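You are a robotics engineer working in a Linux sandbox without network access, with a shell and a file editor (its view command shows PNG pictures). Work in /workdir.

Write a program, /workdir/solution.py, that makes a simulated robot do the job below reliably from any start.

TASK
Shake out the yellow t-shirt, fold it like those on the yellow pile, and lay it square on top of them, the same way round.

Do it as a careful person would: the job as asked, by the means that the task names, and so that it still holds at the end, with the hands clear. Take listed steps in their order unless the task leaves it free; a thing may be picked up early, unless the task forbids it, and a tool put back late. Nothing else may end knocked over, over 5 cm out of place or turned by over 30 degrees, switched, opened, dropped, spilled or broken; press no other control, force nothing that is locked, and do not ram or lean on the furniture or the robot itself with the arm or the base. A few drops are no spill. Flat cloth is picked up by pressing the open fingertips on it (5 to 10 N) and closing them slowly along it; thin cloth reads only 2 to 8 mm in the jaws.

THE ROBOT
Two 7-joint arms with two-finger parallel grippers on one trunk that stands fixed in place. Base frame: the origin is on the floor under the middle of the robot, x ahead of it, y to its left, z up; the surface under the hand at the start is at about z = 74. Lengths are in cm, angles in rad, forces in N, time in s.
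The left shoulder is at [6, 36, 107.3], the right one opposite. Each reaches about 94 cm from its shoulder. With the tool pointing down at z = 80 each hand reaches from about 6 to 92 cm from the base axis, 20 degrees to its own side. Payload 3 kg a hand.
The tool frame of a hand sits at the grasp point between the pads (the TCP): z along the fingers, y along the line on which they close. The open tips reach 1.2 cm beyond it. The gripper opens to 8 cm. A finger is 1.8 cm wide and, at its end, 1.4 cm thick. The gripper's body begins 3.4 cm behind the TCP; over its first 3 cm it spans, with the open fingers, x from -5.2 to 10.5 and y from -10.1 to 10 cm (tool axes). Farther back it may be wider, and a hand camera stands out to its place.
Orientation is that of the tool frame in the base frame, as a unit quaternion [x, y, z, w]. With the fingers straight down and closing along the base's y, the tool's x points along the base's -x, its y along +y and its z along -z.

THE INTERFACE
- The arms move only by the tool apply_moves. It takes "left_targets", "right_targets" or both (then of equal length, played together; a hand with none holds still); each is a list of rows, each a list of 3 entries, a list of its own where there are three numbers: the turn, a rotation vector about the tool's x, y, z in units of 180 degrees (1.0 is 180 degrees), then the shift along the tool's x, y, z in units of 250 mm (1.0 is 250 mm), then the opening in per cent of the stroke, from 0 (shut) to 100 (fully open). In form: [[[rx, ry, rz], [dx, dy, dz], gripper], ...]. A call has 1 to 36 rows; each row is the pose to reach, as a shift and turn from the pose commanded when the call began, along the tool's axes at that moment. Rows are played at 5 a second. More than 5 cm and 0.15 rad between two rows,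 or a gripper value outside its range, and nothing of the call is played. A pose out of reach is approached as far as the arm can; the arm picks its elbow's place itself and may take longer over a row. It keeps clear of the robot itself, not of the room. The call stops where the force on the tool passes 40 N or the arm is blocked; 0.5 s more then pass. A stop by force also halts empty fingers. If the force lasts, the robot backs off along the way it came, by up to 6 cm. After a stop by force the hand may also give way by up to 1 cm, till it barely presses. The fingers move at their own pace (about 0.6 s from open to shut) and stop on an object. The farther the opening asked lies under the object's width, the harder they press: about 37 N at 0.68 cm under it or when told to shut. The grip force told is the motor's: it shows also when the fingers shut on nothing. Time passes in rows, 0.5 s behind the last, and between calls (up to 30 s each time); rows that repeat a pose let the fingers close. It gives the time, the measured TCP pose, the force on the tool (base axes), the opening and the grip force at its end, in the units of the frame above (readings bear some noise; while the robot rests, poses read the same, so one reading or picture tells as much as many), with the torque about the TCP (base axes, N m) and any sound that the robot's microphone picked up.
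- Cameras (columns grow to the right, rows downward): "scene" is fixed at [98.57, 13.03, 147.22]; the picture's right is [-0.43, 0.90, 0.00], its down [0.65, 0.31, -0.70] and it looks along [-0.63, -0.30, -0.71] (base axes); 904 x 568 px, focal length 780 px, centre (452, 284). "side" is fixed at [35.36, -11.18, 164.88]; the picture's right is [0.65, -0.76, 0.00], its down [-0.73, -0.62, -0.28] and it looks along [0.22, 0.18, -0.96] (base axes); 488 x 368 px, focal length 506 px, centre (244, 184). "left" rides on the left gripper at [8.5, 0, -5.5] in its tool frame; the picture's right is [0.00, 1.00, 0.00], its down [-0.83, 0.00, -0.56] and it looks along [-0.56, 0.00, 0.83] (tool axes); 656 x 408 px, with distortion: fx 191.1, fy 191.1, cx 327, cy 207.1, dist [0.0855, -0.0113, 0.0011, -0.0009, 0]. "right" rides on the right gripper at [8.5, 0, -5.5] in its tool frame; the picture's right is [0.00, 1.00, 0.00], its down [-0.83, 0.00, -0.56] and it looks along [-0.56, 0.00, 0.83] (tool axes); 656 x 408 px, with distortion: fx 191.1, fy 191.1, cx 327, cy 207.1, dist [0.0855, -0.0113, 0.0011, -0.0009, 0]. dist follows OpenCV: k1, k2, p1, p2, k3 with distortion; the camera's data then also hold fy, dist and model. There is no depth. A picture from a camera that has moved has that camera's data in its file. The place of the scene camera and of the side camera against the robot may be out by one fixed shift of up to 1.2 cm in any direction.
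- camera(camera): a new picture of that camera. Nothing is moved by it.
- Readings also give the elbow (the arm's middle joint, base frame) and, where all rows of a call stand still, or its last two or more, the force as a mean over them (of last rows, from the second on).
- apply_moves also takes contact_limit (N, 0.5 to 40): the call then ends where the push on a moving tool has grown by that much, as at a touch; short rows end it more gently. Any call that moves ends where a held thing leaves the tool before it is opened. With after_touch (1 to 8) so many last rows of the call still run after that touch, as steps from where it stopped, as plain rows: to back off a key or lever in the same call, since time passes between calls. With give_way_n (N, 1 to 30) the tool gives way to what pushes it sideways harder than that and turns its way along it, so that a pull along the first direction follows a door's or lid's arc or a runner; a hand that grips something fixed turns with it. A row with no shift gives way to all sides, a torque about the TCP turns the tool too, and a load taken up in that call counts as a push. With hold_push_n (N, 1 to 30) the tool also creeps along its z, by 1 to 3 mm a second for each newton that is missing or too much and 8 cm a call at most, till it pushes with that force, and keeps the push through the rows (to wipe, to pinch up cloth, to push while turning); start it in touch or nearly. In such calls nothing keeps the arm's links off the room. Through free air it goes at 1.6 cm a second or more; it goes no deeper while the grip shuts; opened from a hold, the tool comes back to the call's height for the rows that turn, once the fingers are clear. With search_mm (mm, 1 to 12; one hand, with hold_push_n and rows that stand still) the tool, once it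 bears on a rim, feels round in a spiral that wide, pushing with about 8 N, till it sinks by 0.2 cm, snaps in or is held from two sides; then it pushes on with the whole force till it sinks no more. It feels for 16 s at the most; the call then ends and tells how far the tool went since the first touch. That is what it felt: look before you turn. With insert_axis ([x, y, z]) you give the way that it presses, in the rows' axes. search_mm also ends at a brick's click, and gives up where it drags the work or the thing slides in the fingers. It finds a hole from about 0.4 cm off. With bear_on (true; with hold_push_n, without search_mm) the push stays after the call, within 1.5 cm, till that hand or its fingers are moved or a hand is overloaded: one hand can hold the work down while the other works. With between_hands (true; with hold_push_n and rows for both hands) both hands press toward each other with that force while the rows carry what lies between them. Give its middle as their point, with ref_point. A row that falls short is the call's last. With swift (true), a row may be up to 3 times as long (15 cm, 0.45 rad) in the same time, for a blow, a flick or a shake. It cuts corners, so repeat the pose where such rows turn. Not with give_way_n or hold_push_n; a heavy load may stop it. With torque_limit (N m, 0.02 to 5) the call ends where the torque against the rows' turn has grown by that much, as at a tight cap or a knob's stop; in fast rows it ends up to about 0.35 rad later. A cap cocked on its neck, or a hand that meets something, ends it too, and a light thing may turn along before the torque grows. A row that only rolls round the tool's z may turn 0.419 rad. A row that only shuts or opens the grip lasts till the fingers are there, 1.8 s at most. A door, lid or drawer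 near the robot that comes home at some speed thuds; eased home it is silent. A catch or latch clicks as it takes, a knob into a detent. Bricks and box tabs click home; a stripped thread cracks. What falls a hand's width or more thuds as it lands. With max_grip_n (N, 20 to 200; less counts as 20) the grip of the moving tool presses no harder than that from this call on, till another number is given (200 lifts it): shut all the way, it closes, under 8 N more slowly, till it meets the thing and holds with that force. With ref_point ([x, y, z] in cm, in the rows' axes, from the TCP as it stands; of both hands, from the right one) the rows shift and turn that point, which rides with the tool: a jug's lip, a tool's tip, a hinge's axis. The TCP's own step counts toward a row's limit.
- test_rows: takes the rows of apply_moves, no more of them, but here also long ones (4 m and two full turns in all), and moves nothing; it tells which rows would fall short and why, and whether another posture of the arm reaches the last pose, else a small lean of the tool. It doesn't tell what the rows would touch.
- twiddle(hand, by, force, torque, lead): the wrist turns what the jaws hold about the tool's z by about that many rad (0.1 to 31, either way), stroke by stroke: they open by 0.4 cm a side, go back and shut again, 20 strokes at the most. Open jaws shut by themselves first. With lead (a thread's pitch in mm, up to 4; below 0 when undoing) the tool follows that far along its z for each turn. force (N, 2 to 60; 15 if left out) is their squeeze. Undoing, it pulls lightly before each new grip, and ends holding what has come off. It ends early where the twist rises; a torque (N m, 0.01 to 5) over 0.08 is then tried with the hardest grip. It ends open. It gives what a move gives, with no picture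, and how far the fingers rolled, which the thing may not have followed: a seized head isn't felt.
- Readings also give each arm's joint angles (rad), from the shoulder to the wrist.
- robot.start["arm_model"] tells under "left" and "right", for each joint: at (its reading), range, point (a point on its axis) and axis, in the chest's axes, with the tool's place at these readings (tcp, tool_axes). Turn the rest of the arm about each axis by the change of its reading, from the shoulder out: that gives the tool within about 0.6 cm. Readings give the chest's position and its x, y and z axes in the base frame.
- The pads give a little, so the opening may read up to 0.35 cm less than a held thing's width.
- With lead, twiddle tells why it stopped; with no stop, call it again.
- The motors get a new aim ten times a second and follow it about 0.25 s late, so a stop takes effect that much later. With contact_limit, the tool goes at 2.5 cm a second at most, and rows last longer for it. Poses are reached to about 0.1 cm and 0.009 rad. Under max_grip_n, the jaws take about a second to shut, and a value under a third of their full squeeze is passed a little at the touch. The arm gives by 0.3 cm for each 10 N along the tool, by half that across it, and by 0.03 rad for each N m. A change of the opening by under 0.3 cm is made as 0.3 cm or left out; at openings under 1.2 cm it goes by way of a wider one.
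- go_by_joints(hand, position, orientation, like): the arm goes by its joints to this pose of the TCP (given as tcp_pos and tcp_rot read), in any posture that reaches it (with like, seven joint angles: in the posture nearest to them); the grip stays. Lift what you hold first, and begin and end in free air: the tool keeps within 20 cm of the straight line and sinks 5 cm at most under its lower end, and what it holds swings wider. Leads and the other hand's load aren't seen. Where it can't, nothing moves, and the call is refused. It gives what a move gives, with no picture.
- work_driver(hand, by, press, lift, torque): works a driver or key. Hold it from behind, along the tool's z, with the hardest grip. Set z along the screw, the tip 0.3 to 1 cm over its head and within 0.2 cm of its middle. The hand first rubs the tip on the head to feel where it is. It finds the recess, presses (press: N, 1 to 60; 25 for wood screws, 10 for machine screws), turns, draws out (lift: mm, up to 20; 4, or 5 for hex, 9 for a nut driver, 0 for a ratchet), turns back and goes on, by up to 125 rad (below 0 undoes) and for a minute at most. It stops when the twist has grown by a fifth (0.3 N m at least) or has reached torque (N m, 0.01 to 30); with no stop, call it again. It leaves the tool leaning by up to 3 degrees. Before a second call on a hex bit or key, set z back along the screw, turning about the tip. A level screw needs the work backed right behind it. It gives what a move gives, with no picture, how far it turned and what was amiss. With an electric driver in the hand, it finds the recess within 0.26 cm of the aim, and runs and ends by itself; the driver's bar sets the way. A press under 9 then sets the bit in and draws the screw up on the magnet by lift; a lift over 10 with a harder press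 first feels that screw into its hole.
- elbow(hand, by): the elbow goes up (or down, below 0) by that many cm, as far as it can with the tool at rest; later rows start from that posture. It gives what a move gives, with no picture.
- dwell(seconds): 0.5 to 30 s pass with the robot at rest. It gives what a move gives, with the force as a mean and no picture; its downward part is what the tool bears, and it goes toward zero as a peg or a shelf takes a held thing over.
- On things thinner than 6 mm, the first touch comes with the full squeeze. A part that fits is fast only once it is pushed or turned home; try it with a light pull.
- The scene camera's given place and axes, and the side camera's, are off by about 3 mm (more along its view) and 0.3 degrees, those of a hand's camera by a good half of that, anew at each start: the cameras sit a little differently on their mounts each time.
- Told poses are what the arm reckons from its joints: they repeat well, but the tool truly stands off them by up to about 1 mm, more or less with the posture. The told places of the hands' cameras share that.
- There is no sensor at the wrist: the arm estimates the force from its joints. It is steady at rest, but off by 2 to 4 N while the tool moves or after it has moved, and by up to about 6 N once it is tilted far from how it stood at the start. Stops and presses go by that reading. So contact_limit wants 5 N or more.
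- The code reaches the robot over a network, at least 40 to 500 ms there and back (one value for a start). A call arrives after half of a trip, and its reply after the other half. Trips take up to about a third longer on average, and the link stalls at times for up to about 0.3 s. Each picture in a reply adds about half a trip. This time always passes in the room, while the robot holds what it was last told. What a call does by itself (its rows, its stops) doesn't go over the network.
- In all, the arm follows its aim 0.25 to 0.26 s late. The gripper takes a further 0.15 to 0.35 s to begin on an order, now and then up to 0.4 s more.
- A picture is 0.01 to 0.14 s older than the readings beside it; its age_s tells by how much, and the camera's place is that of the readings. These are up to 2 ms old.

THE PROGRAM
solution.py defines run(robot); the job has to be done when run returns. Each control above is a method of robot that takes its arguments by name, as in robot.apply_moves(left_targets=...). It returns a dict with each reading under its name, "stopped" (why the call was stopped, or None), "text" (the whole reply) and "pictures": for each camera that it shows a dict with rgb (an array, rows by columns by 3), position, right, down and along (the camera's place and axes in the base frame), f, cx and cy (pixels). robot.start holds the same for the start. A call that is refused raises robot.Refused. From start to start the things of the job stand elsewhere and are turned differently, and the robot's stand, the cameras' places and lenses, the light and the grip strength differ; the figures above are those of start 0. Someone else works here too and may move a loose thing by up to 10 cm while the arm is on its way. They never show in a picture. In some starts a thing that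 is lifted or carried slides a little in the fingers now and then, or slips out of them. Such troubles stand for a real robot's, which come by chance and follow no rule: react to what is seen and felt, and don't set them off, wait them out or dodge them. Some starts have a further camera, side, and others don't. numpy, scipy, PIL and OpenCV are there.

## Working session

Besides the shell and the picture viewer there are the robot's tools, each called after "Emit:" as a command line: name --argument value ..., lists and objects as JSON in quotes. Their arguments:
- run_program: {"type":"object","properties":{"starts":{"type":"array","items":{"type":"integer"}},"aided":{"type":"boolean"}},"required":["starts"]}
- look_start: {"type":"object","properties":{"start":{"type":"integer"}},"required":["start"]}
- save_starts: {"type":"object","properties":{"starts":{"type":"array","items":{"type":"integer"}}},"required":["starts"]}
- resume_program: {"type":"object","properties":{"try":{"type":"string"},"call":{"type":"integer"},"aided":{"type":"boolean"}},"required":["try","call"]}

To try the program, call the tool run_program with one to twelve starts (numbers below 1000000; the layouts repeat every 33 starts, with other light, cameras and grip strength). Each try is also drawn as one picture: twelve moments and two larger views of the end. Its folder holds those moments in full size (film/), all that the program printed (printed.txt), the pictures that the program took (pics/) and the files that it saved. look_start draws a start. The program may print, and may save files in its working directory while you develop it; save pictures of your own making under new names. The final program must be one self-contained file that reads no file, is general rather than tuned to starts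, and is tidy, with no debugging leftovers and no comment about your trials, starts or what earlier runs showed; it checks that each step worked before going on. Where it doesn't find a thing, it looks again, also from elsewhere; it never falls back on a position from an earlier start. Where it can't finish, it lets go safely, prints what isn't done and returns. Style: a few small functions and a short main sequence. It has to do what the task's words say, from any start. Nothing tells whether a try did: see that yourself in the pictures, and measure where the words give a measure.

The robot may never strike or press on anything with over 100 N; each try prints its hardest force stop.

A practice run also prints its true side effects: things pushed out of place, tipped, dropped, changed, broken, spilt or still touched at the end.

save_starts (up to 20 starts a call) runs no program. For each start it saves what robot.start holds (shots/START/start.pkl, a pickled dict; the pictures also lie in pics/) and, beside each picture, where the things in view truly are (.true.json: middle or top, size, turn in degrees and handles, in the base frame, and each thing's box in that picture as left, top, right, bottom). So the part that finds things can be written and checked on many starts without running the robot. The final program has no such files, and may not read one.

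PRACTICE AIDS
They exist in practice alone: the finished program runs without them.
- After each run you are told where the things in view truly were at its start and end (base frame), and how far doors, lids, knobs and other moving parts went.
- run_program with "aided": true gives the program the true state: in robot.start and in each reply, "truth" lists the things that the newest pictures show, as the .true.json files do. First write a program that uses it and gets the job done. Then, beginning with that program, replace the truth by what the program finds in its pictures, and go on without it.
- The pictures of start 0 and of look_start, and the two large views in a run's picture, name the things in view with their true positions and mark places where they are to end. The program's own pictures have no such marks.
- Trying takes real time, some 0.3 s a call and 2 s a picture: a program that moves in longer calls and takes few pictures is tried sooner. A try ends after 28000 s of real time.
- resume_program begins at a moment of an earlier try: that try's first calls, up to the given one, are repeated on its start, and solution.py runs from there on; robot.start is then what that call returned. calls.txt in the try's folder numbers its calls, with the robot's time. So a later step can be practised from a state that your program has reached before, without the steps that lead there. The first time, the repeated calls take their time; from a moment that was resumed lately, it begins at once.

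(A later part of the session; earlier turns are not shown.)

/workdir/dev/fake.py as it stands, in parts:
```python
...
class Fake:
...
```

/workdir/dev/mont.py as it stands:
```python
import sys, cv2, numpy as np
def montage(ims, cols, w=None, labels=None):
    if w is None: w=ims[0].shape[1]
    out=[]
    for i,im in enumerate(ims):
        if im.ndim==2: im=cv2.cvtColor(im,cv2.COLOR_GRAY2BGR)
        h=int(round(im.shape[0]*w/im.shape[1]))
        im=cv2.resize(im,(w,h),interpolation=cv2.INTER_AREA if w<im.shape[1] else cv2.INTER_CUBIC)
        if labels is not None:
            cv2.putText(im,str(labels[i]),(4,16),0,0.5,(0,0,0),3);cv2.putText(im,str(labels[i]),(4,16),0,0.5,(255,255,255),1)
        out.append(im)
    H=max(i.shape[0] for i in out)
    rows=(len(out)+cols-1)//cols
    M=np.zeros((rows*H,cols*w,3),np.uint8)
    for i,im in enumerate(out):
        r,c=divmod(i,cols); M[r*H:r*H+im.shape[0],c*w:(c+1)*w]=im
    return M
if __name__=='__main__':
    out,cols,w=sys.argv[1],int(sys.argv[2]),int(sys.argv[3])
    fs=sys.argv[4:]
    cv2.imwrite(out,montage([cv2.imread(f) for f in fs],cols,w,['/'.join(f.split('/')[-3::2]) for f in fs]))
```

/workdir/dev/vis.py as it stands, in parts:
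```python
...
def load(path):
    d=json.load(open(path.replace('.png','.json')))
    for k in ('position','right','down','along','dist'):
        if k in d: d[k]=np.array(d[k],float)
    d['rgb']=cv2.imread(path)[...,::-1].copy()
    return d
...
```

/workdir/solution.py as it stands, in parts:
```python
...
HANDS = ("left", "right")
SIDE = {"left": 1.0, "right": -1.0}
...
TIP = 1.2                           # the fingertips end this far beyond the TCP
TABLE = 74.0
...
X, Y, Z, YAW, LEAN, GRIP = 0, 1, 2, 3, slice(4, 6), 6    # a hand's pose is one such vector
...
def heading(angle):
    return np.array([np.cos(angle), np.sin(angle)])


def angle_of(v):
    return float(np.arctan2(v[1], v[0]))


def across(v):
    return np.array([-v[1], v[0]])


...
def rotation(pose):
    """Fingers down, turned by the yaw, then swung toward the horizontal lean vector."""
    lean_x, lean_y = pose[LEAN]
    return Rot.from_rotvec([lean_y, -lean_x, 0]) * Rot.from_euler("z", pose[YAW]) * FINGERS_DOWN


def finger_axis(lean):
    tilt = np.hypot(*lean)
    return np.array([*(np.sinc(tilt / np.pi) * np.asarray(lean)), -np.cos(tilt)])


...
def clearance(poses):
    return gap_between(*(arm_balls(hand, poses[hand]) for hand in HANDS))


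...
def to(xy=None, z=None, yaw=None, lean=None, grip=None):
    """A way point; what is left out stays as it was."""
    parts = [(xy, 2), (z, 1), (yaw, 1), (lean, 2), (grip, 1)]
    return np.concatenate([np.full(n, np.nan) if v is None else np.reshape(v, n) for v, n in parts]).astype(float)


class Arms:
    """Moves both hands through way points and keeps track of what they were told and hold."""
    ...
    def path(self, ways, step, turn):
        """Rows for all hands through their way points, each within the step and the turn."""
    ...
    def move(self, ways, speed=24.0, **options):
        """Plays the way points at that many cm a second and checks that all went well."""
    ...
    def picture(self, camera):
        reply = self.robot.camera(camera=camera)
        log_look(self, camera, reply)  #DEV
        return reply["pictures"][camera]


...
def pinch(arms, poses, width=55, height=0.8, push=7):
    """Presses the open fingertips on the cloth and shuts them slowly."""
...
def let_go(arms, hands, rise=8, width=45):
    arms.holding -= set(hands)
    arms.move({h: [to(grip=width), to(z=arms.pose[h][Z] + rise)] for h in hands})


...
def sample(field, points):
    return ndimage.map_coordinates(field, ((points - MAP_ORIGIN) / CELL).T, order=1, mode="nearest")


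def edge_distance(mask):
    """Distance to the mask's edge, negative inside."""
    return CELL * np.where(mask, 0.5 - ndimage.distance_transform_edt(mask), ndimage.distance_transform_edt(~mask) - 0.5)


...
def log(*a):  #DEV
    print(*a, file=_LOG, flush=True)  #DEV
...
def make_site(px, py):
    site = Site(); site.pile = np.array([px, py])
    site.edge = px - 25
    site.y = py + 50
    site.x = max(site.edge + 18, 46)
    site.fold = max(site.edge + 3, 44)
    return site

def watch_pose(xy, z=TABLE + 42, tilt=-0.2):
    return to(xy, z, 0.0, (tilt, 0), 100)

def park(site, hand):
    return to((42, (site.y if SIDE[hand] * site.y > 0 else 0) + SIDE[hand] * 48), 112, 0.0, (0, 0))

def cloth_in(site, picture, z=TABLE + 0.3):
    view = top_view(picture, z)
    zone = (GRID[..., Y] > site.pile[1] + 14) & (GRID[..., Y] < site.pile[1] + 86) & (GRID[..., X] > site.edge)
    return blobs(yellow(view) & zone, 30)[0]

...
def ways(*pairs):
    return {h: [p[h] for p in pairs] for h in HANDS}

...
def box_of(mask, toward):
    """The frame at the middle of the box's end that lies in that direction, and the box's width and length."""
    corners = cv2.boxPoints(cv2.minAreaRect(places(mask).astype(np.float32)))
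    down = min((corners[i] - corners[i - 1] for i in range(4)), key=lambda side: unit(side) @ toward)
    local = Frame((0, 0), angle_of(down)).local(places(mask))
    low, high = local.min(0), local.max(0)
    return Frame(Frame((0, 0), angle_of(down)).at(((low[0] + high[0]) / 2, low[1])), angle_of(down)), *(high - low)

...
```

```bash
cd /workdir; cat dev/p_job.py dev/f1.py dev/f2.py; cat dev/mk.sh dev/last.sh dev/fake.py
```

```text
class Site: pass

def make_site(px, py):
    site = Site(); site.pile = np.array([px, py])
    site.edge = px - 25
    site.y = py + 50
    site.x = max(site.edge + 18, 46)
    site.fold = max(site.edge + 3, 44)
    return site

def watch_pose(xy, z=TABLE + 42, tilt=-0.2):
    return to(xy, z, 0.0, (tilt, 0), 100)

def park(site, hand):
    return to((42, (site.y if SIDE[hand] * site.y > 0 else 0) + SIDE[hand] * 48), 112, 0.0, (0, 0))

def cloth_in(site, picture, z=TABLE + 0.3):
    view = top_view(picture, z)
    zone = (GRID[..., Y] > site.pile[1] + 14) & (GRID[..., Y] < site.pile[1] + 86) & (GRID[..., X] > site.edge)
    return blobs(yellow(view) & zone, 30)[0]

def survey(arms, site):
    arms.move({h: [watch_pose((site.edge + 24, site.y + SIDE[h] * 18))] for h in HANDS}, speed=50)
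    return [arms.picture(h) for h in HANDS]

def see(arms, site, z=TABLE + 0.3):
    pics = survey(arms, site)
    return cloth_in(site, pics[0], z) & cloth_in(site, pics[1], z)

def show_fit(frame, parts):
    log("fit", _r(frame.neck), round(np.degrees(wrap(frame.angle)), 1), {p: (round(float(parts[p, 1]), 1), round(float(parts[p, -1]), 1)) for p in PARTS})

def ways(*pairs):
    return {h: [p[h] for p in pairs] for h in HANDS}

class Pair:
    """Both hands as they hold an edge of the cloth between them."""

    def __init__(self, arms, width=None, angle=None):
        line = (arms.pose["left"] - arms.pose["right"])[:2]
        self.angle = angle_of(line) if angle is None else angle
        self.width = np.linalg.norm(line) if width is None else width
        self.yaw = {h: arms.pose[h][YAW] for h in HANDS}
        self.spread = 0.3 if self.width < 25 else 0.0

    def at(self, x, y, height, skew=0.0, drag=0.0):
        half = np.sqrt(self.width ** 2 - skew ** 2) / 2
        return {h: to((x, y + SIDE[h] * half), TABLE + height + SIDE[h] * skew / 2, self.yaw[h] + np.pi / 2 - self.angle,
                      (-drag, -SIDE[h] * self.spread)) for h in HANDS}

def shake(arms):
    arms.move({h: [to(z=arms.pose[h][Z] + dz) for dz in (11, 11, -1, -1, 11, 11, -1, 0)] for h in arms.holding}, speed=65)

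def trail(arms, site):
    start, end = np.array([site.x, site.y - 16]), np.array([site.x, site.y + 26])
    arms.move({"right": [park(site, "right")], "left": [to(z=TABLE + 20)]})
    arms.move({"left": [to(start, TABLE + 62, 0.0, (0, 0))]})
    shake(arms)
    arms.move({"left": [to(z=TABLE + 58), to(end, TABLE + 20, lean=(0, 0))]})
    arms.move({"right": [watch_pose(start + [-4, -4], TABLE + 34)]}, speed=50)
    spot, axis = tip_toward(places(cloth_in(site, arms.picture("right"), TABLE + 0.5)), unit(start - end))
    length = np.linalg.norm(spot - end) + 0.5 * 20
    log("tail", spot, axis, "length", length)
    return spot, axis, length

def diagonal(arms, site, length):
    pair = Pair(arms, min(length, 54))
    far, near = min(site.edge + 46, 84), max(site.edge + 6, 36)
    arms.move(ways({"left": to(), "right": to(z=TABLE + 12)}, pair.at(far, site.y, 42), pair.at(far, site.y, 42), pair.at(far, site.y, 34), pair.at(near, site.y, 3)))
    let_go(arms, ["right"])
    arms.move({"right": [watch_pose((near + 14, site.y - 10))]}, speed=50)
    mask = cloth_in(site, arms.picture("right"))
    frame, parts = fit_shirt(mask); show_fit(frame, parts)
    return mask, frame, parts

HALF = 10.75
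def pass1(arms, site, mask, frame):
    side = np.sign(frame.local(arms.pose["left"][:2])[0])
    spot = spot_on(mask, frame, (side * HALF, 2.6))
    pinch(arms, plan_pinch(arms, {"right": spot}, frame.sideways, turn=wrap(np.pi / 2 - frame.angle)))
    pair = Pair(arms, 43.6)
    x = max(35, site.edge - 3)
    arms.move(ways({h: to(z=TABLE + 12) for h in HANDS}, pair.at(x + 28, site.y, 50, 8)))
    shake(arms)
    arms.move(ways(*[pair.at(x + 47, site.y, 46, 8)] * 3, pair.at(x + 47, site.y, 41, 8), pair.at(x, site.y, 2.5)))
    let_go(arms, HANDS)

def lay_and_fold(arms, pair, x, y, length, width, skew=0.0):
    far = x + length - width + 12
    arms.move(ways(*[pair.at(far, y, length + 4, skew)] * 3, pair.at(far, y, length, skew), pair.at(x - 0.62 * width, y, 0.68 * width)))
    arms.picture("side")
    arc = [(-0.28, 0.86), (0.14, 0.9), (0.52, 0.78), (0.8, 0.5)]
    arms.move(ways(*[pair.at(x + s * width, y, z * width) for s, z in arc], pair.at(x + width - 1, y, 3)), speed=15)
    let_go(arms, HANDS, width=35)

def fold_sides(arms, site, mask, frame):
    side = np.sign(frame.sideways[0])
    spots = {"right": spot_on(mask, frame, (side * HALF, 2.6)), "left": spot_on(mask, frame, (side * HALF, 45.1))}
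    log("spots", spots, [frame.local(p) for p in spots.values()])
    pinch(arms, plan_pinch(arms, spots, frame.sideways))
    pair = Pair(arms, 43.0)
    arms.move(ways({h: to(z=TABLE + 12) for h in HANDS}, pair.at(site.fold + 20, site.y, 46, 3)))
    shake(arms)
    lay_and_fold(arms, pair, site.fold, site.y, 38, 21.5, 3)

def box_of(mask, toward):
    """The frame at the middle of the box's end that lies in that direction, and the box's width and length."""
    corners = cv2.boxPoints(cv2.minAreaRect(places(mask).astype(np.float32)))
    down = min((corners[i] - corners[i - 1] for i in range(4)), key=lambda side: unit(side) @ toward)
    local = Frame((0, 0), angle_of(down)).local(places(mask))
    low, high = local.min(0), local.max(0)
    return Frame(Frame((0, 0), angle_of(down)).at(((low[0] + high[0]) / 2, low[1])), angle_of(down)), *(high - low)

def snap(mask, frame, u, inset):
    line = frame.at([(u, v) for v in np.arange(-3, 10, 0.1)])
    return line[np.argmax(sample(edge_distance(mask), line) < 0)] + inset * frame.down

def fold_in_half(arms, site, mask):
    frame, width, length = box_of(mask, np.array([0, -1.0]))
    spots = {h: snap(mask, frame, -SIDE[h] * 8.5, 2.0) for h in HANDS}
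    log("strip", frame.neck, frame.angle, width, length, spots)
    poses = plan_pinch(arms, spots, frame.down, turn=np.pi / 2)
    log(poses, clearance(poses))
    pinch(arms, poses)
    pair = Pair(arms)
    y = np.clip(0, site.pile[1] + 38, site.pile[1] + 60)
    mid = (spots["left"] + spots["right"]) / 2
    arms.move({h: [to(z=TABLE + 8), to(arms.pose[h][:2] + 18 * frame.down, TABLE + 40), to(z=TABLE + 52)] for h in HANDS})
    arms.picture("scene")
    arms.move(ways(pair.at(site.fold + 22, y, 52)))
    arms.picture("scene")
    x, L, W = site.fold, 44.5, 21.5
    far = x + L - W + 8
    arms.move(ways(*[pair.at(far, y, L + 4)] * 3, pair.at(far, y, L), pair.at(x - 0.62 * W, y, 0.68 * W)))
    arms.picture("side")
    arc = [(-0.28, 0.86), (0.14, 0.9), (0.52, 0.78), (0.8, 0.5)]
    arms.move(ways(*[pair.at(x + s * W, y, z * W, drag=max(0, 0.45 * s)) for s, z in arc], pair.at(x + W - 0.5, y, 3.5, drag=0.45)), speed=15)
    arms.picture("scene")
    let_go(arms, HANDS, width=35)
def run(robot):
    arms = Arms(robot)
    site = make_site(*[t for t in robot.start["truth"] if t["name"].startswith("folded")][0]["centre"][:2])
    try:
        spot, axis = tip_toward(places(see(arms, site, TABLE + 0.5)), unit([-0.6, 1]), 2.5)
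        for i in range(3):
            pinch(arms, plan_pinch(arms, {"left": spot}, across(axis)))
            spot, axis, length = trail(arms, site)
            if length > 49 and i > 0:
                break
            let_go(arms, ["left"])
            arms.move({"right": [park(site, "right")]}, speed=50)
        pinch(arms, plan_pinch(arms, {"right": spot}, across(axis)))
        mask, frame, parts = diagonal(arms, site, length)
        pass1(arms, site, mask, frame)
        mask = see(arms, site); frame, parts = fit_shirt(mask); show_fit(frame, parts)
        fold_sides(arms, site, mask, frame)
        see(arms, site)
    except Setback as e:
        log("SETBACK", e); print("SETBACK", e)
def run(robot):
    arms = Arms(robot)
    site = make_site(61, -48.3)
    try:
        mask = cloth_in(site, arms.picture("left"), TABLE + 0.8) & cloth_in(site, robot.start["pictures"]["right"], TABLE + 0.8)
        fold_in_half(arms, site, mask)
        see(arms, site)
        arms.picture("scene")
    except Setback as e:
        log("SETBACK", e); print("SETBACK", e)
cd /workdir; cat dev/p_core.py dev/p_fit.py dev/p_log.py dev/p_job.py "$@" > solution.py; python3 -m py_compile solution.py; date
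cd /workdir; date; d=$(ls -d runs/* | tail -1); echo $d; sed 's/own \[\[.*neck/neck/' $d/log.txt | cut -c1-200 | grep -E "${G:-.}"; tail -1 $d/calls.txt; python3 dev/show.py - ${1:-3}
"""A kinematic stand-in for the robot, to catch crashes and clearance/reach problems before a real try."""
import pickle, numpy as np, json, glob
from scipy.spatial.transform import Rotation as Rot
class Fake:
    class Refused(Exception): pass
    def __init__(s, n):
        s.start=pickle.load(open(f'/workdir/shots/{n}/start.pkl','rb'))
        th={}
        for f in glob.glob(f'/workdir/shots/{n}/pics/*.true.json'):
            for t in json.load(open(f))['things']: th[(t['name'],tuple(t['centre']))]=t
        s.start['truth']=sorted(th.values(),key=lambda t:-t['centre'][2])
        s.r=dict(s.start)
    def apply_moves(s, **kw):
        r=dict(s.r); n=0
        for h in ('left','right'):
            rows=kw.get(h+'_targets')
            if rows is None: continue
            assert 1<=len(rows)<=36
            k=3 if kw.get('swift') else 1
            prev=(Rot.identity(),np.zeros(3))
            for rv,d,g in rows:
                q=Rot.from_rotvec(np.array(rv)*np.pi); d=np.array(d)*25
                assert np.linalg.norm(d-prev[1])<=5*k and (prev[0].inv()*q).magnitude()<=0.15*k and 0<=g<=100,(h,d-prev[1],(prev[0].inv()*q).magnitude())
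                prev=(q,d)
            R=Rot.from_quat(r[h+'_tcp_rot'])
            r[h+'_tcp_pos']=(np.array(r[h+'_tcp_pos'])+R.apply(d)).tolist(); r[h+'_tcp_rot']=(R*q).as_quat().tolist()
            if 'hold_push_n' in kw: r[h+'_tcp_pos'][2]=75.4
            r[h+'_opening']=max(0.3,g*0.08); n=len(rows)
        r['t']+=n*0.2+0.8; r['stopped']=None
        s.r=r; return r
    def camera(s,camera): return {'pictures':{camera:s.start['pictures'][camera]},'truth':s.start['truth']}
```

View /workdir/start0/pics/000_scene.png

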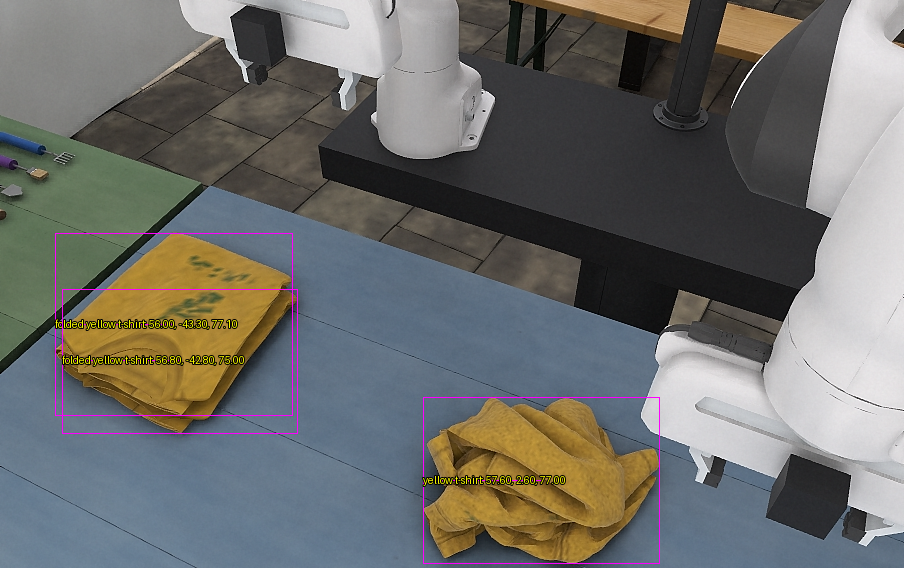

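```bash
cd /workdir; cat runs/015_start3/log.txt | cut -c1-330; ls runs/015_start3 runs/015_start3/*/ | head -80; cat shots/0/pics/000_scene.true.json | head -c 2500
```

```text
[1] t=1.8 w=2 n=2 swift l:[60.0, 19.6, 116.0] y0.00 L0.20 F[-1.9, -0.1, -1.0] o8.0 q[0.2, 0.1, 0.0, 0.3] r:[59.9, -16.3, 116.0] y0.00 L0.20 F[2.1, -0.3, 1.7] o8.0 q[0.2, 0.1, 0.0, 0.3] 
[2] look left own [[59.3, -6.0, 74.2], [64.9, -12.1, 74.5], [63.7, -17.6, 74.1], [62.8, 0.3, 74.1]] neck [75.8, -13.8, 74.9] open 0.18 top 82.8{}
[3] look right own [[59.3, -6.0, 74.2], [64.9, -12.1, 74.5], [63.7, -17.6, 74.1], [62.8, 0.3, 74.1]] neck [75.8, -13.8, 74.9] open 0.18 top 82.8{}
[4] t=4.4 w=7 n=4 swift l:[61.6, -0.4, 84.3] y-0.71 L0.00 F[-2.0, 0.2, 2.0] o4.45 q[0.4, 0.2, -0.2, -0.0] 
[5] t=5.7 w=11 n=3 l:[61.6, -0.4, 76.0] y-0.71 L0.00 F[-1.8, 1.9, 1.1] o4.45 q[0.4, 0.2, -0.2, 0.0] 
[6] t=13.9 w=72 n=11 hold_push_n l:[61.7, -0.5, 75.5] y-0.71 L0.01 F[-2.8, -0.6, 7.0] o0.54 q[0.4, 0.2, -0.2, 0.0] 
[7] t=16.8 w=110 n=8 r:[42.1, -48.0, 112.0] y0.00 L0.00 F[0.3, -1.5, -0.6] o8.0 q[-0.1, -0.2, -0.1, -0.2] l:[61.7, -0.5, 93.6] y-0.71 L0.01 F[-0.2, 0.5, 0.0] o0.54 q[0.4, 0.3, -0.1, -0.0] 
[8] t=19.8 w=142 n=11 l:[54.0, -14.6, 135.5] y0.00 L0.38 F[-1.7, 0.7, 0.7] o0.51 q[0.6, 0.2, -0.1, 0.9] 
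[9] t=22.0 w=164 n=8 swift l:[54.0, -14.7, 135.3] y0.00 L0.38 F[-1.6, 0.3, -0.2] o0.51 q[0.6, 0.3, -0.1, 0.9] 
[10] t=25.2 w=194 n=13 l:[53.9, 27.7, 93.9] y0.00 L0.00 F[-1.9, -0.4, 1.0] o0.51 q[0.2, -0.1, -0.0, 0.2] 
[11] t=27.3 w=214 n=4 swift r:[50.0, -18.5, 108.0] y0.00 L0.20 F[1.1, -0.4, 1.1] o8.0 q[0.2, 0.2, 0.1, 0.3] 
[12] look right own [[50.8, 21.3, 74.2], [53.8, -8.4, 74.2], [53.1, 1.2, 74.1], [54.8, 27.8, 92.7]] neck [56.0, 23.4, 74.4] open 0.29 top 95.1{}
tail [54.05253059 -6.5230136 ] [-0.15126529 -0.9884932 ] length 44.223053911436516
[13] t=30.1 w=236 n=3 l:[53.9, 27.5, 101.8] y0.00 L0.00 F[0.8, 1.1, 1.4] o3.58 q[0.2, -0.0, -0.0, 0.2] 
[14] t=31.6 w=237 n=4 swift r:[41.9, -48.2, 112.1] y0.00 L0.00 F[-0.7, -0.9, -1.3] o8.0 q[-0.1, -0.2, -0.1, -0.2] 
[15] t=33.9 w=240 n=5 swift l:[54.0, -6.6, 83.8] y-1.72 L0.00 F[0.0, 0.3, 1.9] o4.51 q[0.5, 0.2, -0.2, -0.8] 
[16] t=36.0 w=248 n=3 l:[54.0, -6.5, 75.6] y-1.72 L0.00 F[-1.0, 1.5, 0.5] o4.42 q[0.5, 0.2, -0.3, -0.8] 
[17] t=40.1 w=274 n=11 hold_push_n l:[54.1, -6.6, 75.4] y-1.72 L0.01 F[-2.5, 1.1, 7.5] o0.26 q[0.5, 0.2, -0.3, -0.8] 
[18] t=42.3 w=291 n=4 r:[42.0, -48.0, 111.9] y0.00 L0.00 F[0.8, -1.2, 2.3] o8.0 q[-0.1, -0.2, -0.1, -0.2] l:[54.1, -6.5, 93.6] y-1.72 L0.01 F[-0.6, 1.1, 0.4] o0.26 q[0.5, 0.3, -0.2, -0.9] 
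[19] t=46.5 w=316 n=17 l:[54.2, -14.3, 135.6] y0.00 L0.38 F[-0.5, 0.5, 0.9] o0.26 q[0.7, 0.2, -0.1, 0.8] 
[20] t=48.8 w=330 n=8 swift l:[54.2, -14.2, 135.7] y0.00 L0.38 F[-2.0, 1.2, 0.4] o0.26 q[0.7, 0.2, -0.1, 0.8] 
[21] t=52.0 w=349 n=13 l:[54.1, 27.8, 93.7] y0.00 L0.00 F[-1.5, 0.9, 1.5] o0.26 q[0.3, -0.1, 0.0, 0.2] 
[22] t=53.6 w=359 n=4 swift r:[50.0, -18.2, 108.0] y0.00 L0.20 F[0.9, -2.9, 0.4] o8.0 q[0.2, 0.2, 0.1, 0.3] 
[23] look right own [[52.9, 8.9, 76.2], [56.0, 27.6, 92.8], [55.5, 0.9, 76.2], [42.3, -17.7, 75.2]] neck [51.7, -2.1, 74.2] open 0.33 top 93.6{}
tail [ 42.54219416 -16.66358272] [-0.39609708 -0.91820864] length 55.81930583020976
[24] t=55.0 w=369 n=3 swift r:[42.5, -16.7, 84.2] y1.16 L0.00 F[-1.8, -0.4, 1.1] o4.42 q[0.3, 0.2, -0.1, -0.6] 
[25] t=56.1 w=375 n=3 r:[42.6, -16.8, 76.0] y1.16 L0.00 F[1.6, -1.0, 1.4] o4.42 q[0.3, 0.1, -0.2, -0.5] 
[26] t=60.5 w=401 n=11 hold_push_n r:[42.6, -16.7, 75.4] y1.16 L0.01 F[1.4, 0.0, 6.2] o0.35 q[0.4, 0.1, -0.2, -0.5] 
[27] t=67.0 w=443 n=29 l:[41.9, 28.9, 76.8] y0.25 L0.00 F[-0.4, 0.6, 0.6] o0.26 q[0.3, -0.1, 0.2, 0.3] r:[41.9, -25.3, 76.8] y1.42 L0.00 F[2.0, 1.1, 0.1] o0.32 q[0.2, 0.1, -0.2, -0.9] 
[28] t=69.0 w=458 n=3 r:[41.9, -25.2, 84.8] y1.42 L0.00 F[0.6, 0.8, -2.8] o3.62 q[0.0, 0.2, -0.0, -1.1] 
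[29] t=70.6 w=470 n=4 swift r:[56.1, -8.2, 115.7] y0.00 L0.20 F[0.3, -1.7, 0.4] o8.0 q[0.1, 0.4, 0.0, 0.5] 
[30] look right own [[61.1, 6.7, 75.0], [44.1, 29.3, 75.9], [73.6, 14.8, 74.2], [40.7, -24.7, 74.9]] neck [65.0, -12.0, 74.2] open 0.67 top 77.2{}
fit [63.7, -12.1] 140.5 {'collar': (1.0, 1.0), 'shoulder': (1.0, 1.0), 'sleeve': (0.9, 1.0), 'cuff': (0.0, 1.0), 'armpit': (0.3, 0.8), 'side': (0.0, 0.6), 'hem': (0.0, 0.0)}
[31] t=73.0 w=487 n=6 swift r:[68.8, -2.3, 83.9] y2.45 L0.00 F[-1.1, -0.7, -1.2] o4.42 q[0.1, 0.5, -0.5, -1.7] 
[32] t=74.2 w=495 n=3 r:[68.6, -2.3, 75.6] y2.45 L0.00 F[-1.0, -0.6, 1.4] o4.42 q[0.1, 0.5, -0.5, -1.7] 
[33] t=82.4 w=544 n=11 hold_push_n r:[68.8, -2.2, 75.4] y2.45 L0.01 F[0.1, 0.3, 7.2] o0.32 q[0.1, 0.5, -0.6, -1.7] 
[34] t=85.6 w=566 n=13 l:[63.2, 23.0, 127.6] y-0.46 L0.00 F[-1.1, -0.3, -0.6] o0.26 q[0.5, -0.3, 0.0, -0.3] r:[62.9, -19.8, 119.6] y1.74 L0.00 F[0.5, 2.1, -2.3] o0.32 q[-0.2, 0.5, -0.1, -1.4] 
[35] t=88.4 w=584 n=8 swift l:[63.2, 23.1, 127.6] y-0.46 L0.00 F[0.1, -2.4, -0.3] o0.26 q[0.4, -0.2, 0.0, -0.3] r:[63.0, -19.9, 119.6] y1.74 L0.00 F[0.6, 1.6, -2.2] o0.32 q[-0.2, 0.5, -0.0, -1.4] 
[36] t=93.8 w=616 n=24 l:[34.9, 23.6, 76.3] y-0.46 L0.02 F[-0.5, -0.2, 1.7] o0.26 q[0.5, 0.0, 0.2, -0.2] r:[34.8, -20.1, 76.2] y1.74 L0.00 F[1.8, 1.6, -1.4] o0.32 q[0.3, 0.1, -0.8, -0.7] 
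[37] t=96.0 w=631 n=3 l:[35.0, 23.6, 84.2] y-0.46 L0.12 F[-0.5, 0.9, 1.0] o3.65 q[0.6, -0.2, -0.1, -0.0] r:[34.9, -20.2, 84.2] y1.74 L0.04 F[0.3, -1.9, -2.1] o3.62 q[-0.1, 0.7, 0.2, -1.4] 
[38] t=98.4 w=639 n=5 swift l:[60.1, 19.9, 115.8] y0.00 L0.20 F[-2.8, 0.5, -0.3] o8.0 q[0.6, -0.3, 0.1, 0.2] r:[60.0, -16.5, 115.6] y-0.00 L0.20 F[-0.5, -1.4, -0.2] o8.0 q[-0.3, 0.7, -0.0, 0.4] 
[39] look left own [[52.5, 22.8, 74.2], [37.6, 21.6, 63.4], [44.9, -7.4, 75.4], [67.8, -13.3, 74.8]] neck [40.5, -21.6, 74.2] open 0.66 top 76.4{}
[40] look right own [[52.5, 22.8, 74.2], [37.6, 21.6, 63.4], [44.9, -7.4, 75.4], [67.8, -13.3, 74.8]] neck [40.5, -21.6, 74.2] open 0.66 top 76.4{}
fit [41.7, -23.7] 91.4 {'collar': (0.0, 0.0), 'shoulder': (0.0, 0.1), 'sleeve': (0.0, 1.0), 'cuff': (0.0, 0.9), 'armpit': (0.0, 0.8), 'side': (0.0, 0.8), 'hem': (0.2, 0.8)}
spots {'right': array([ 51.74633515, -19.33750922]), 'left': array([49.54608307, 21.77234804])} [array([-10.19526181,   4.09102174]), array([-9.01282451, 45.2427327 ])]
[41] t=101.7 w=645 n=4 swift r:[51.6, -19.4, 83.8] y1.60 L0.00 F[1.1, -0.5, 2.2] o4.42 q[-0.3, 0.6, -0.4, -0.9] l:[49.5, 21.9, 83.9] y-1.55 L0.00 F[-1.6, 0.9, 1.1] o4.42 q[0.5, -0.2, 0.1, -1.3] 
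[42] t=102.9 w=649 n=3 r:[51.6, -19.3, 75.6] y1.60 L0.00 F[1.6, -1.1, 0.0] o4.42 q[-0.2, 0.4, -0.7, -0.8] l:[49.5, 21.9, 75.7] y-1.55 L0.00 F[-0.4, 2.1, 0.7] o4.42 q[0.5, -0.1, 0.2, -1.4] 
[43] t=107.7 w=676 n=11 hold_push_n r:[51.7, -19.4, 75.4] y1.60 L0.01 F[0.9, -0.7, 7.3] o0.35 q[-0.2, 0.4, -0.7, -0.8] l:[49.6, 21.9, 75.4] y-1.55 L0.00 F[-0.8, 1.1, 7.3] o0.29 q[0.5, -0.1, 0.2, -1.4] 
[44] t=110.6 w=698 n=11 l:[64.0, 23.0, 121.2] y-1.60 L0.00 F[0.5, 1.3, -0.1] o0.29 q[0.4, -0.2, 0.0, -1.4] r:[64.1, -19.6, 118.2] y1.55 L0.00 F[-0.3, 1.3, 0.4] o0.35 q[-0.4, 0.7, -0.1, -1.2] 
[45] t=113.8 w=717 n=8 swift l:[64.0, 23.0, 121.2] y-1.60 L0.00 F[0.3, 1.5, 0.7] o0.29 q[0.5, -0.3, 0.0, -1.4] r:[64.1, -19.7, 118.2] y1.55 L0.00 F[-0.8, -1.6, 0.7] o0.35 q[-0.4, 0.8, -0.1, -1.2] 
[46] t=117.9 w=742 n=17 l:[30.6, 23.0, 88.4] y-1.60 L0.28 F[-0.3, -0.2, 2.2] o0.29 q[0.6, -0.2, -0.1, -1.1] r:[30.7, -19.7, 88.4] y1.55 L0.20 F[0.0, -1.1, -1.5] o0.35 q[-0.2, 0.9, 0.5, -1.3] 
[47] look side own [[30.6, 23.9, 86.3], [48.2, 23.4, 74.2], [57.4, -8.9, 74.3], [39.8, -13.2, 78.4]] neck [33.7, -22.0, 78.8] open 0.56 top 88.8{}
[48] t=121.8 w=768 n=16 l:[64.3, 23.2, 76.7] y-1.60 L0.00 F[-0.9, 1.1, 1.0] o0.29 q[0.4, -0.2, 0.2, -1.5] r:[64.5, -19.8, 76.7] y1.55 L0.00 F[0.1, -0.4, 0.6] o0.35 q[-0.2, 0.5, -0.6, -0.9] 
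[49] t=123.4 w=777 n=3 l:[64.4, 23.2, 84.6] y-1.60 L0.00 F[-1.6, 1.6, 0.6] o2.82 q[0.4, -0.2, 0.2, -1.5] r:[64.5, -19.8, 84.6] y1.55 L0.00 F[0.5, 1.2, -1.0] o2.75 q[-0.3, 0.6, -0.5, -0.9] 
[50] t=125.1 w=779 n=4 swift l:[60.0, 19.6, 115.7] y0.00 L0.20 F[-1.4, 1.6, 2.1] o8.0 q[0.8, -0.5, 0.1, 0.2] r:[60.1, -16.1, 115.7] y0.00 L0.20 F[1.0, -1.0, -0.3] o8.0 q[-0.2, 0.6, -0.0, 0.4] 
[51] look left own [[63.0, 23.9, 75.0], [48.4, 23.5, 74.2], [57.8, -8.6, 74.1], [57.9, -13.5, 74.3]] neck [55.0, -22.6, 74.2] open 0.59 top 77.3{}
[52] look right own [[63.0, 23.9, 75.0], [48.4, 23.5, 74.2], [57.8, -8.6, 74.1], [57.9, -13.5, 74.3]] neck [55.0, -22.6, 74.2] open 0.59 top 77.3{}
runs/015_start3:
c002_left.json
c002_left.png
c003_right.json
c003_right.png
c012_right.json
c012_right.png
c023_right.json
c023_right.png
c030_right.json
c030_right.png
c039_left.json
c039_left.png
c040_right.json
c040_right.png
c047_side.json
c047_side.png
c051_left.json
c051_left.png
c052_right.json
c052_right.png
calls.txt
film
film.png
log.txt
pics
printed.txt
solution.py

runs/015_start3/film/:
00_0s.png
01_14s.png
02_20s.png
03_32s.png
04_46s.png
05_61s.png
06_67s.png
07_82s.png
08_94s.png
09_108s.png
10_114s.png
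11_125s.png

runs/015_start3/pics/:
000_left.json
000_left.png
000_right.json
000_right.png
000_scene.json
000_scene.png
000_side.json
000_side.png
002_left.json
002_left.png
003_right.json
003_right.png
016_right.json
016_right.png
031_right.json
031_right.png
040_right.json
040_right.png
053_left.json
053_left.png
054_right.json
054_right.png
064_side.json
064_side.png
069_left.json
069_left.png
070_right.json
070_right.png
{"time_s": 0.0, "things": [{"name": "yellow t-shirt", "centre": [57.6, 2.6, 77.0], "corners": [[49.0, 12.8, 75.5], [55.8, -7.8, 75.3], [68.6, -1.8, 74.6], [58.4, 12.7, 74.9]], "top_z": 82.8, "own_corners": [[50.0, 5.3, 74.2], [56.3, -0.1, 74.5], [55.8, -5.8, 74.1], [52.8, 11.9, 74.1]], "lies_open": 0.18, "neck": [67.3, -0.6, 74.9], "box": [423, 397, 659, 563]}, {"name": "folded yellow t-shirt", "centre": [56.0, -43.3, 77.1], "size": [21.5, 24.4, 2.1], "yaw": -89.0, "tilt": 0, "foot_top_z": [76.1, 78.1], "box": [55, 233, 292, 415]}, {"name": "folded yellow t-shirt", "centre": [56.8, -42.8, 75.0], "size": [21.5, 24.4, 2.1], "yaw": -91.0, "tilt": 0, "foot_top_z": [73.8, 76.2], "box": [62, 289, 297, 433]}, {"name": "eaves frame", "centre": [63.0, 54.0, 74.5], "size": [18.8, 12.2, 1.0], "yaw": -90.0, "tilt": 0, "foot_top_z": [74.0, 75.0]}, {"name": "potted nerve plant", "centre": [39.0, 46.5, 77.3], "size": [3.8, 3.8, 6.7], "yaw": -90.0, "tilt": 0, "foot_top_z": [74.0, 80.7]}, {"name": "glasshouse roof", "centre": [49.0, 54.0, 77.3], "size": [14.4, 7.8, 6.7], "yaw": -90.0, "tilt": 0, "foot_top_z": [74.0, 80.7]}]}
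```

```bash
cd /workdir; cat /tmp/t1.py; cat dev/tv.py dev/show.py dev/vis.py; cat runs/016_start3/log.txt; BOX=30,36,0.1 python3 dev/tv.py viz/a.png 2 runs/015_start3/c051_left.png runs/015_start3/c052_right.png
```

```text
import sys; sys.path.insert(0,'/workdir/dev')
import os; os.chdir('/tmp')
exec(open('/workdir/solution.py').read())
from vis import load
site=make_site(61,-48.3)
mask=cloth_in(site,load('/workdir/runs/015_start3/c051_left.png'),74.8)&cloth_in(site,load('/workdir/runs/015_start3/c052_right.png'),74.8)
frame,w,l=box_of(mask,np.array([0,-1.]))
spots = {h: snap(mask, frame, -SIDE[h] * 8.5, 2.0) for h in HANDS}
print(frame.neck,frame.angle,w,l,spots)
t=time.time(); poses=plan_pinch(None,spots,frame.down,turn=np.pi/2); print(poses,clearance(poses),time.time()-t)
for dy in (0,10):
  o={h:grip_options(h,spots[h]+[0,dy],frame.down,TABLE,np.pi/2) for h in HANDS}
  res=[(round(clearance({'left':a[1],'right':b[1]}),1),round(a[0]+b[0],2),round(np.degrees(a[1][3])),round(a[1][4:6]@heading(a[1][3]),2),round(np.degrees(b[1][3])),round(b[1][4:6]@heading(b[1][3]),2)) for a in o['left'] for b in o['right']]
  res.sort(key=lambda r:r[1]); best=-99
  for r in res:
    if r[0]>best+0.5: best=r[0]; print(dy,[float(v) for v in r])
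"""tv.py out cols file... : top views centred on the shirt, with true key points"""
import sys; sys.path.insert(0,'/workdir/dev')
from vis import *; from mont import montage
import os
out,cols=sys.argv[1],int(sys.argv[2])
hx,hy,res=[float(v) for v in os.environ.get('BOX','32,38,0.2').split(',')]
ims=[];fs=sys.argv[3:]
for f in fs:
    p=load(f); t=p.get('truth')
    if 'C' in os.environ: c=[float(v) for v in os.environ['C'].split(',')]
    elif t: c=t['centre']
    else:
        big=top(p,74.3,20,110,-30,70,0.5,False).astype(float); b,g,r=np.moveaxis(big,-1,0)
        m=((r-b>0.3*(r+b)+4)&(g>0.55*r)&(g<0.95*r)).astype(np.uint8)
        n,lab,st,ce=cv2.connectedComponentsWithStats(m)
        ok=[i for i in range(1,n) if st[i,4]>400]
        i=min(ok,key=lambda i:ce[i][0]) if ok else 0
        c=[110-ce[i][1]*0.5,70-ce[i][0]*0.5]
    x1,y1=round(c[0]+hx),round(c[1]+hy)
    im=top(p,z=float(os.environ.get('Z',74.3)),x0=x1-2*hx,x1=x1,y0=y1-2*hy,y1=y1,res=res)
    if t and not os.environ.get('NOT'):
        for q,col in zip(t['own_corners']+[t['neck']],[(0,0,255),(255,0,255),(255,0,0),(255,255,0),(0,0,0)]):
            cv2.circle(im,(int((y1-q[1])/res),int((x1-q[0])/res)),3,col,-1)
    ims.append(im)
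cv2.imwrite(out,montage(ims,cols,labels=[f.split('runs/')[-1].replace('start','').replace('.png','') for f in fs]))
"""show.py [run] : all pictures of the last run; hand/side cameras as top views, scene as is"""
import sys,glob,os,subprocess,cv2
sys.path.insert(0,'/workdir/dev')
from mont import montage
d=sorted(glob.glob('/workdir/runs/*'))[-1] if len(sys.argv)<2 or sys.argv[1]=='-' else glob.glob('/workdir/runs/'+sys.argv[1]+'*')[0]
cols=int(sys.argv[2]) if len(sys.argv)>2 else 3
skip=os.environ.get('SKIP','left').split(',')
raw=os.environ.get('RAW','scene').split(',')
ims=[];labs=[]
for f in sorted(glob.glob(d+'/c*.png')):
    cam=f[:-4].split('_')[-1]
    if cam in skip: continue
    if cam in raw: ims.append(cv2.imread(f))
    else:
        subprocess.run(['python3','/workdir/dev/tv.py','/tmp/t.png','1',f],env={'BOX':'30,36,0.13',**os.environ}); ims.append(cv2.imread('/tmp/t.png'))
    labs.append('' if cam not in raw else os.path.basename(f))
cv2.imwrite('/workdir/viz/a.png',montage(ims,min(cols,len(ims)),int(os.environ.get('W',520)),labs))
import json, cv2, numpy as np
def load(path):
    d=json.load(open(path.replace('.png','.json')))
    for k in ('position','right','down','along','dist'):
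        if k in d: d[k]=np.array(d[k],float)
    d['rgb']=cv2.imread(path)[...,::-1].copy()
    return d
def project(p,P):
    q=P-p['position']
    z=q@p['along']; zz=np.maximum(z,1e-3)
    x=(q@p['right'])/zz; y=(q@p['down'])/zz
    r2=x*x+y*y
    ok=(z>1)&(r2<4.0)
    if 'dist' in p:
        k1,k2,p1,p2,k3=p['dist']
        s=1+k1*r2+k2*r2**2+k3*r2**3
        x,y=x*s+2*p1*x*y+p2*(r2+2*x*x), y*s+p1*(r2+2*y*y)+2*p2*x*y
    return np.where(ok,p['f']*x+p['cx'],-99),np.where(ok,p.get('fy',p['f'])*y+p['cy'],-99)
def top(p,z=74.3,x0=10,x1=130,y0=-70,y1=90,res=0.2,grid=True):
    xs=np.arange(x1,x0,-res); ys=np.arange(y1,y0,-res)
    X,Y=np.meshgrid(xs,ys,indexing='ij')
    u,v=project(p,np.dstack([X,Y,np.full_like(X,z)]))
    im=cv2.remap(p['rgb'],u.astype(np.float32),v.astype(np.float32),cv2.INTER_CUBIC)[...,::-1].copy()
    if grid:
        for x in range(int(np.ceil(x0/10))*10,int(x1),10):
            r=int((x1-x)/res); cv2.putText(im,str(x),(0,r+4),0,0.4,(255,255,255),1)
            for y in range(int(np.ceil(y0/10))*10,int(y1),10):
                cv2.drawMarker(im,(int((y1-y)/res),r),(255,255,255),cv2.MARKER_CROSS,5,1)
        for y in range(int(np.ceil(y0/10))*10,int(y1),10):
            cv2.putText(im,str(y),(int((y1-y)/res)-8,im.shape[0]-4),0,0.4,(255,255,255),1)
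    return im
[1] look left own [[63.0, 23.9, 75.0], [48.4, 23.5, 74.2], [57.8, -8.6, 74.1], [57.9, -13.5, 74.3]] neck [55.0, -22.6, 74.2] open 0.59 top 77.3{}
strip [ 54.62500125 -23.00000025] 1.5707963705062866 23.75000021855692 47.499999868865785 {'left': array([ 63.1250011 , -19.59999987]), 'right': array([ 46.12500105, -18.60000062])}
{'left': array([ 6.31250011e+01, -1.94206741e+01,  7.51865253e+01, -1.57079628e+00,
        6.55670852e-09, -1.50000000e-01,  0.00000000e+00]), 'right': array([ 4.57703768e+01, -1.86000006e+01,  7.51464038e+01,  4.37113901e-08,
        3.00000000e-01,  1.31134170e-08,  0.00000000e+00])} 2.550799801105672
SETBACK the arms would come too close (-0.9)
```

View /workdir/viz/a.png

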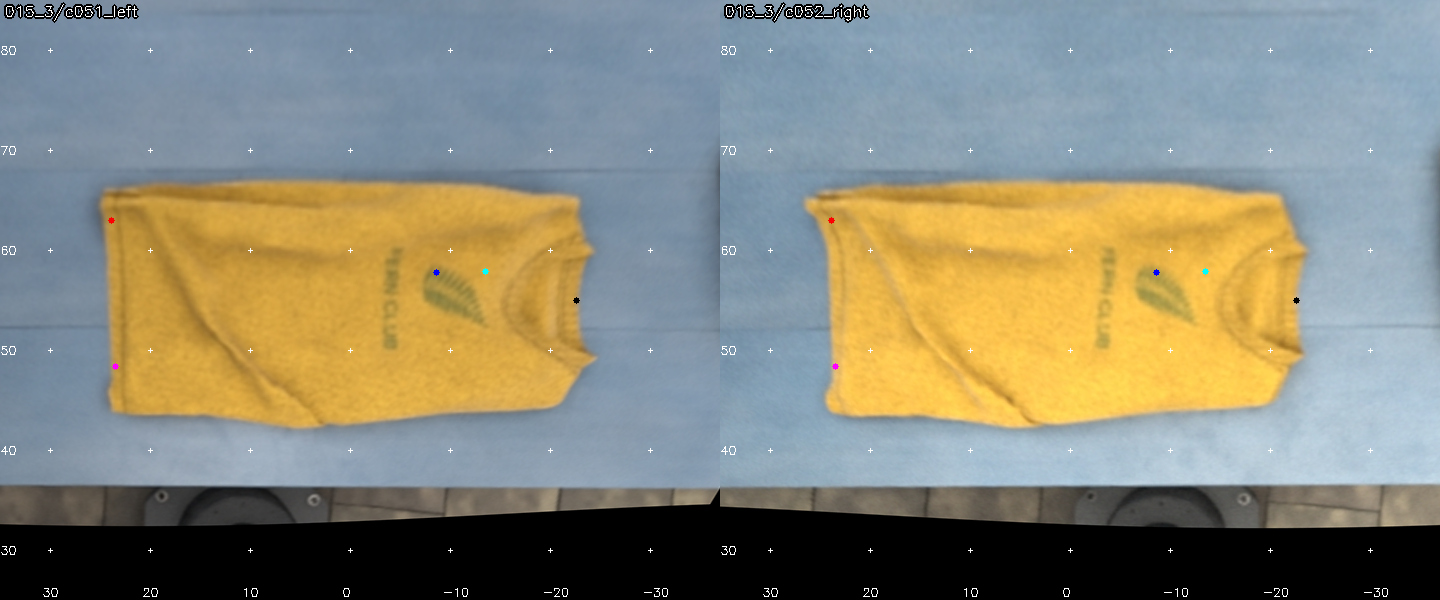

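```bash
cd /workdir; cat > dev/f3.py <<'EOF'

class Pair2:
    """Both hands as they hold an edge of the cloth between them."""

    def __init__(self, arms, width=None):
        line = (arms.pose["left"] - arms.pose["right"])[:2]
        self.width = np.linalg.norm(line) if width is None else width
        self.angle, self.middle = angle_of(line), arms.pose["right"][:2] + line / 2
        self.yaw = {h: arms.pose[h][YAW] - self.angle for h in HANDS}
        self.spread = 0.3 if self.width < 25 else 0.0

    def at(self, xy, height, angle=np.pi / 2, skew=0.0, drag=0.0, spread=None):
        half, line = np.sqrt(self.width ** 2 - skew ** 2) / 2, heading(angle)
        spread = self.spread if spread is None else spread
        return {h: to(xy + SIDE[h] * half * line, TABLE + height + SIDE[h] * skew / 2, self.yaw[h] + angle,
                      drag * across(line) - SIDE[h] * spread * line) for h in HANDS}


def edge_along(mask, start, direction):
    line = start + np.outer(np.arange(0, 30, 0.1), direction)
    return line[np.argmax(sample(edge_distance(mask), line) > 0)]


def side_by_side(hand, xy, jaws, tilt):
    line = across(jaws) * np.sign(across(jaws)[0])
    yaw = angle_of(line) - (np.pi if hand == "left" else 0)
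    lean = -SIDE[hand] * tilt * line
    return np.r_[np.r_[xy, TABLE] - TIP * finger_axis(lean), yaw, lean, 0]


def lift_middle(arms, mask, goal, floor, peel):
    frame, width, length = box_of(mask, np.array([0, -1.0]))
    middle = frame.at((0, length / 2))
    spots = {h: edge_along(mask, middle, -SIDE[h] * frame.sideways) + 2.5 * SIDE[h] * frame.sideways for h in HANDS}
    poses = {h: side_by_side(h, spots[h], frame.down, 0.3) for h in HANDS}
    log("strip", frame.neck, frame.angle, width, length, spots, poses, clearance(poses))
    arms.move({h: [poses[h] + [0, 14 * SIDE[h], 14, 0, 0, 0, 55]] for h in HANDS}, speed=50)
    pinch(arms, poses)
    pair = Pair2(arms)
    top = pair.middle - peel * frame.down
    arms.move(ways(pair.at(pair.middle - 0.3 * peel * frame.down, 12, pair.angle), pair.at(top, 28, pair.angle), pair.at(top, 32, pair.angle)))
    arms.picture("scene")
    far = goal + [14, 0]
    arms.move(ways(*[pair.at(top + (far - top) * s, floor + 29, pair.angle + (np.pi / 2 - pair.angle) * s) for s in np.linspace(0, 1, 7)[1:]]))
    arms.picture("scene")
    arms.move(ways(*[pair.at(far, floor + 27)] * 3, pair.at(far, floor + 24), pair.at(goal - [11.5, 0], floor + 2.5)), speed=15)
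    arms.picture("scene")
    let_go(arms, HANDS, width=35)


def run(robot):
    arms = Arms(robot)
    site = make_site(61, -48.3)
    try:
        mask = cloth_in(site, arms.picture("left"), TABLE + 0.8) & cloth_in(site, robot.start["pictures"]["right"], TABLE + 0.8)
        lift_middle(arms, mask, np.array([56, -18.0]), 0, PEEL)
        arms.move({"left": [park(site, "left")], "right": [watch_pose((52, -18), TABLE + 34)]}, speed=50)
        arms.picture("right")
        arms.picture("scene")
    except Setback as e:
        log("SETBACK", e); print("SETBACK", e)
PEEL = 20
EOF
sh dev/mk.sh dev/f3.py
cat > /tmp/t2.py <<'EOF'
import sys; sys.path.insert(0,'/workdir/dev')
import os; os.makedirs('/tmp/w',exist_ok=True); os.chdir('/tmp/w')
exec(open('/workdir/solution.py').read())
from vis import load
from fake import Fake
f=Fake(3)
for h,y in (('left',19.6),('right',-16.1)):
    p=watch_pose((60,y)); f.start[h+'_tcp_pos']=p[:3].tolist(); f.start[h+'_tcp_rot']=rotation(p).as_quat().tolist()
f.start['pictures']['left']=load('/workdir/runs/015_start3/c051_left.png'); f.start['pictures']['right']=load('/workdir/runs/015_start3/c052_right.png')
f.r=dict(f.start)
run(f); print(open('log.txt').read())
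EOF
python3 /tmp/t2.py | sed 's/F\[[^]]*\]//g; s/q\[[^]]*\]//g' | cut -c1-400
```

```text
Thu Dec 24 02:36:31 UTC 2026
[1] look left own [[59.3, -6.0, 74.2], [64.9, -12.1, 74.5], [63.7, -17.6, 74.1], [62.8, 0.3, 74.1]] neck [75.8, -13.8, 74.9] open 0.18 top 82.8{}
strip [ 54.6250012  -23.00000025] 1.5707963705062866 23.750000120206295 47.499999868865785 {'left': array([63.92500016,  0.7500001 ]), 'right': array([45.32500016,  0.74999928])} {'left': array([ 6.42796244e+01,  7.50000111e-01,  7.51464038e+01, -3.14159261e+00,
       -3.00000000e-01, -1.31134170e-08,  0.00000000e+00]), 'right': array([4.49703759e+01, 7.49999267e-01, 7.51464038e+01, 4.37113900e-08,
       3.00000000e-01, 1.31134170e-08, 0.00000000e+00])} 4.324811081225132
[2] t=2.4 w=0 n=8 swift l:[64.3, 14.8, 89.1] y-3.14 L0.30  o4.4  r:[45.0, -13.3, 89.1] y0.00 L0.30  o4.4  
[3] t=3.6 w=0 n=2 swift l:[64.3, 0.8, 84.1] y-3.14 L0.30  o4.4  r:[45.0, 0.7, 84.1] y0.00 L0.30  o4.4  
[4] t=5.0 w=0 n=3 l:[64.3, 0.8, 75.9] y-3.14 L0.30  o4.4  r:[45.0, 0.7, 75.9] y0.00 L0.30  o4.4  
[5] t=8.0 w=0 n=11 hold_push_n l:[64.3, 0.8, 75.4] y-3.14 L0.30  o0.3  r:[45.0, 0.7, 75.4] y0.00 L0.30  o0.3  
[6] t=10.6 w=0 n=9 l:[64.3, -19.2, 106.0] y-3.14 L0.29  o0.3  r:[45.0, -19.3, 106.0] y0.00 L0.30  o0.3  
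[7] look scene own [[59.3, -6.0, 74.2], [64.9, -12.1, 74.5], [63.7, -17.6, 74.1], [62.8, 0.3, 74.1]] neck [75.8, -13.8, 74.9] open 0.18 top 82.8{}
[8] t=14.2 w=0 n=14 l:[70.0, -8.3, 103.0] y-1.57 L0.30  o0.3  r:[70.0, -27.7, 103.0] y1.57 L0.30  o0.3  
[9] look scene own [[59.3, -6.0, 74.2], [64.9, -12.1, 74.5], [63.7, -17.6, 74.1], [62.8, 0.3, 74.1]] neck [75.8, -13.8, 74.9] open 0.18 top 82.8{}
[10] t=18.2 w=0 n=16 l:[44.5, -8.3, 76.5] y-1.57 L0.30  o0.3  r:[44.5, -27.7, 76.5] y1.57 L0.30  o0.3  
[11] look scene own [[59.3, -6.0, 74.2], [64.9, -12.1, 74.5], [63.7, -17.6, 74.1], [62.8, 0.3, 74.1]] neck [75.8, -13.8, 74.9] open 0.18 top 82.8{}
[12] t=19.6 w=0 n=3 l:[44.5, -8.3, 84.5] y-1.57 L0.30  o2.8000000000000003  r:[44.5, -27.7, 84.5] y1.57 L0.30  o2.8000000000000003  
[13] t=21.8 w=0 n=7 swift l:[42.0, 49.7, 112.0] y0.00 L0.00  o2.8000000000000003  r:[52.0, -18.0, 108.0] y0.00 L0.20  o8.0  
[14] look right own [[59.3, -6.0, 74.2], [64.9, -12.1, 74.5], [63.7, -17.6, 74.1], [62.8, 0.3, 74.1]] neck [75.8, -13.8, 74.9] open 0.18 top 82.8{}
[15] look scene own [[59.3, -6.0, 74.2], [64.9, -12.1, 74.5], [63.7, -17.6, 74.1], [62.8, 0.3, 74.1]] neck [75.8, -13.8, 74.9] open 0.18 top 82.8{}
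```

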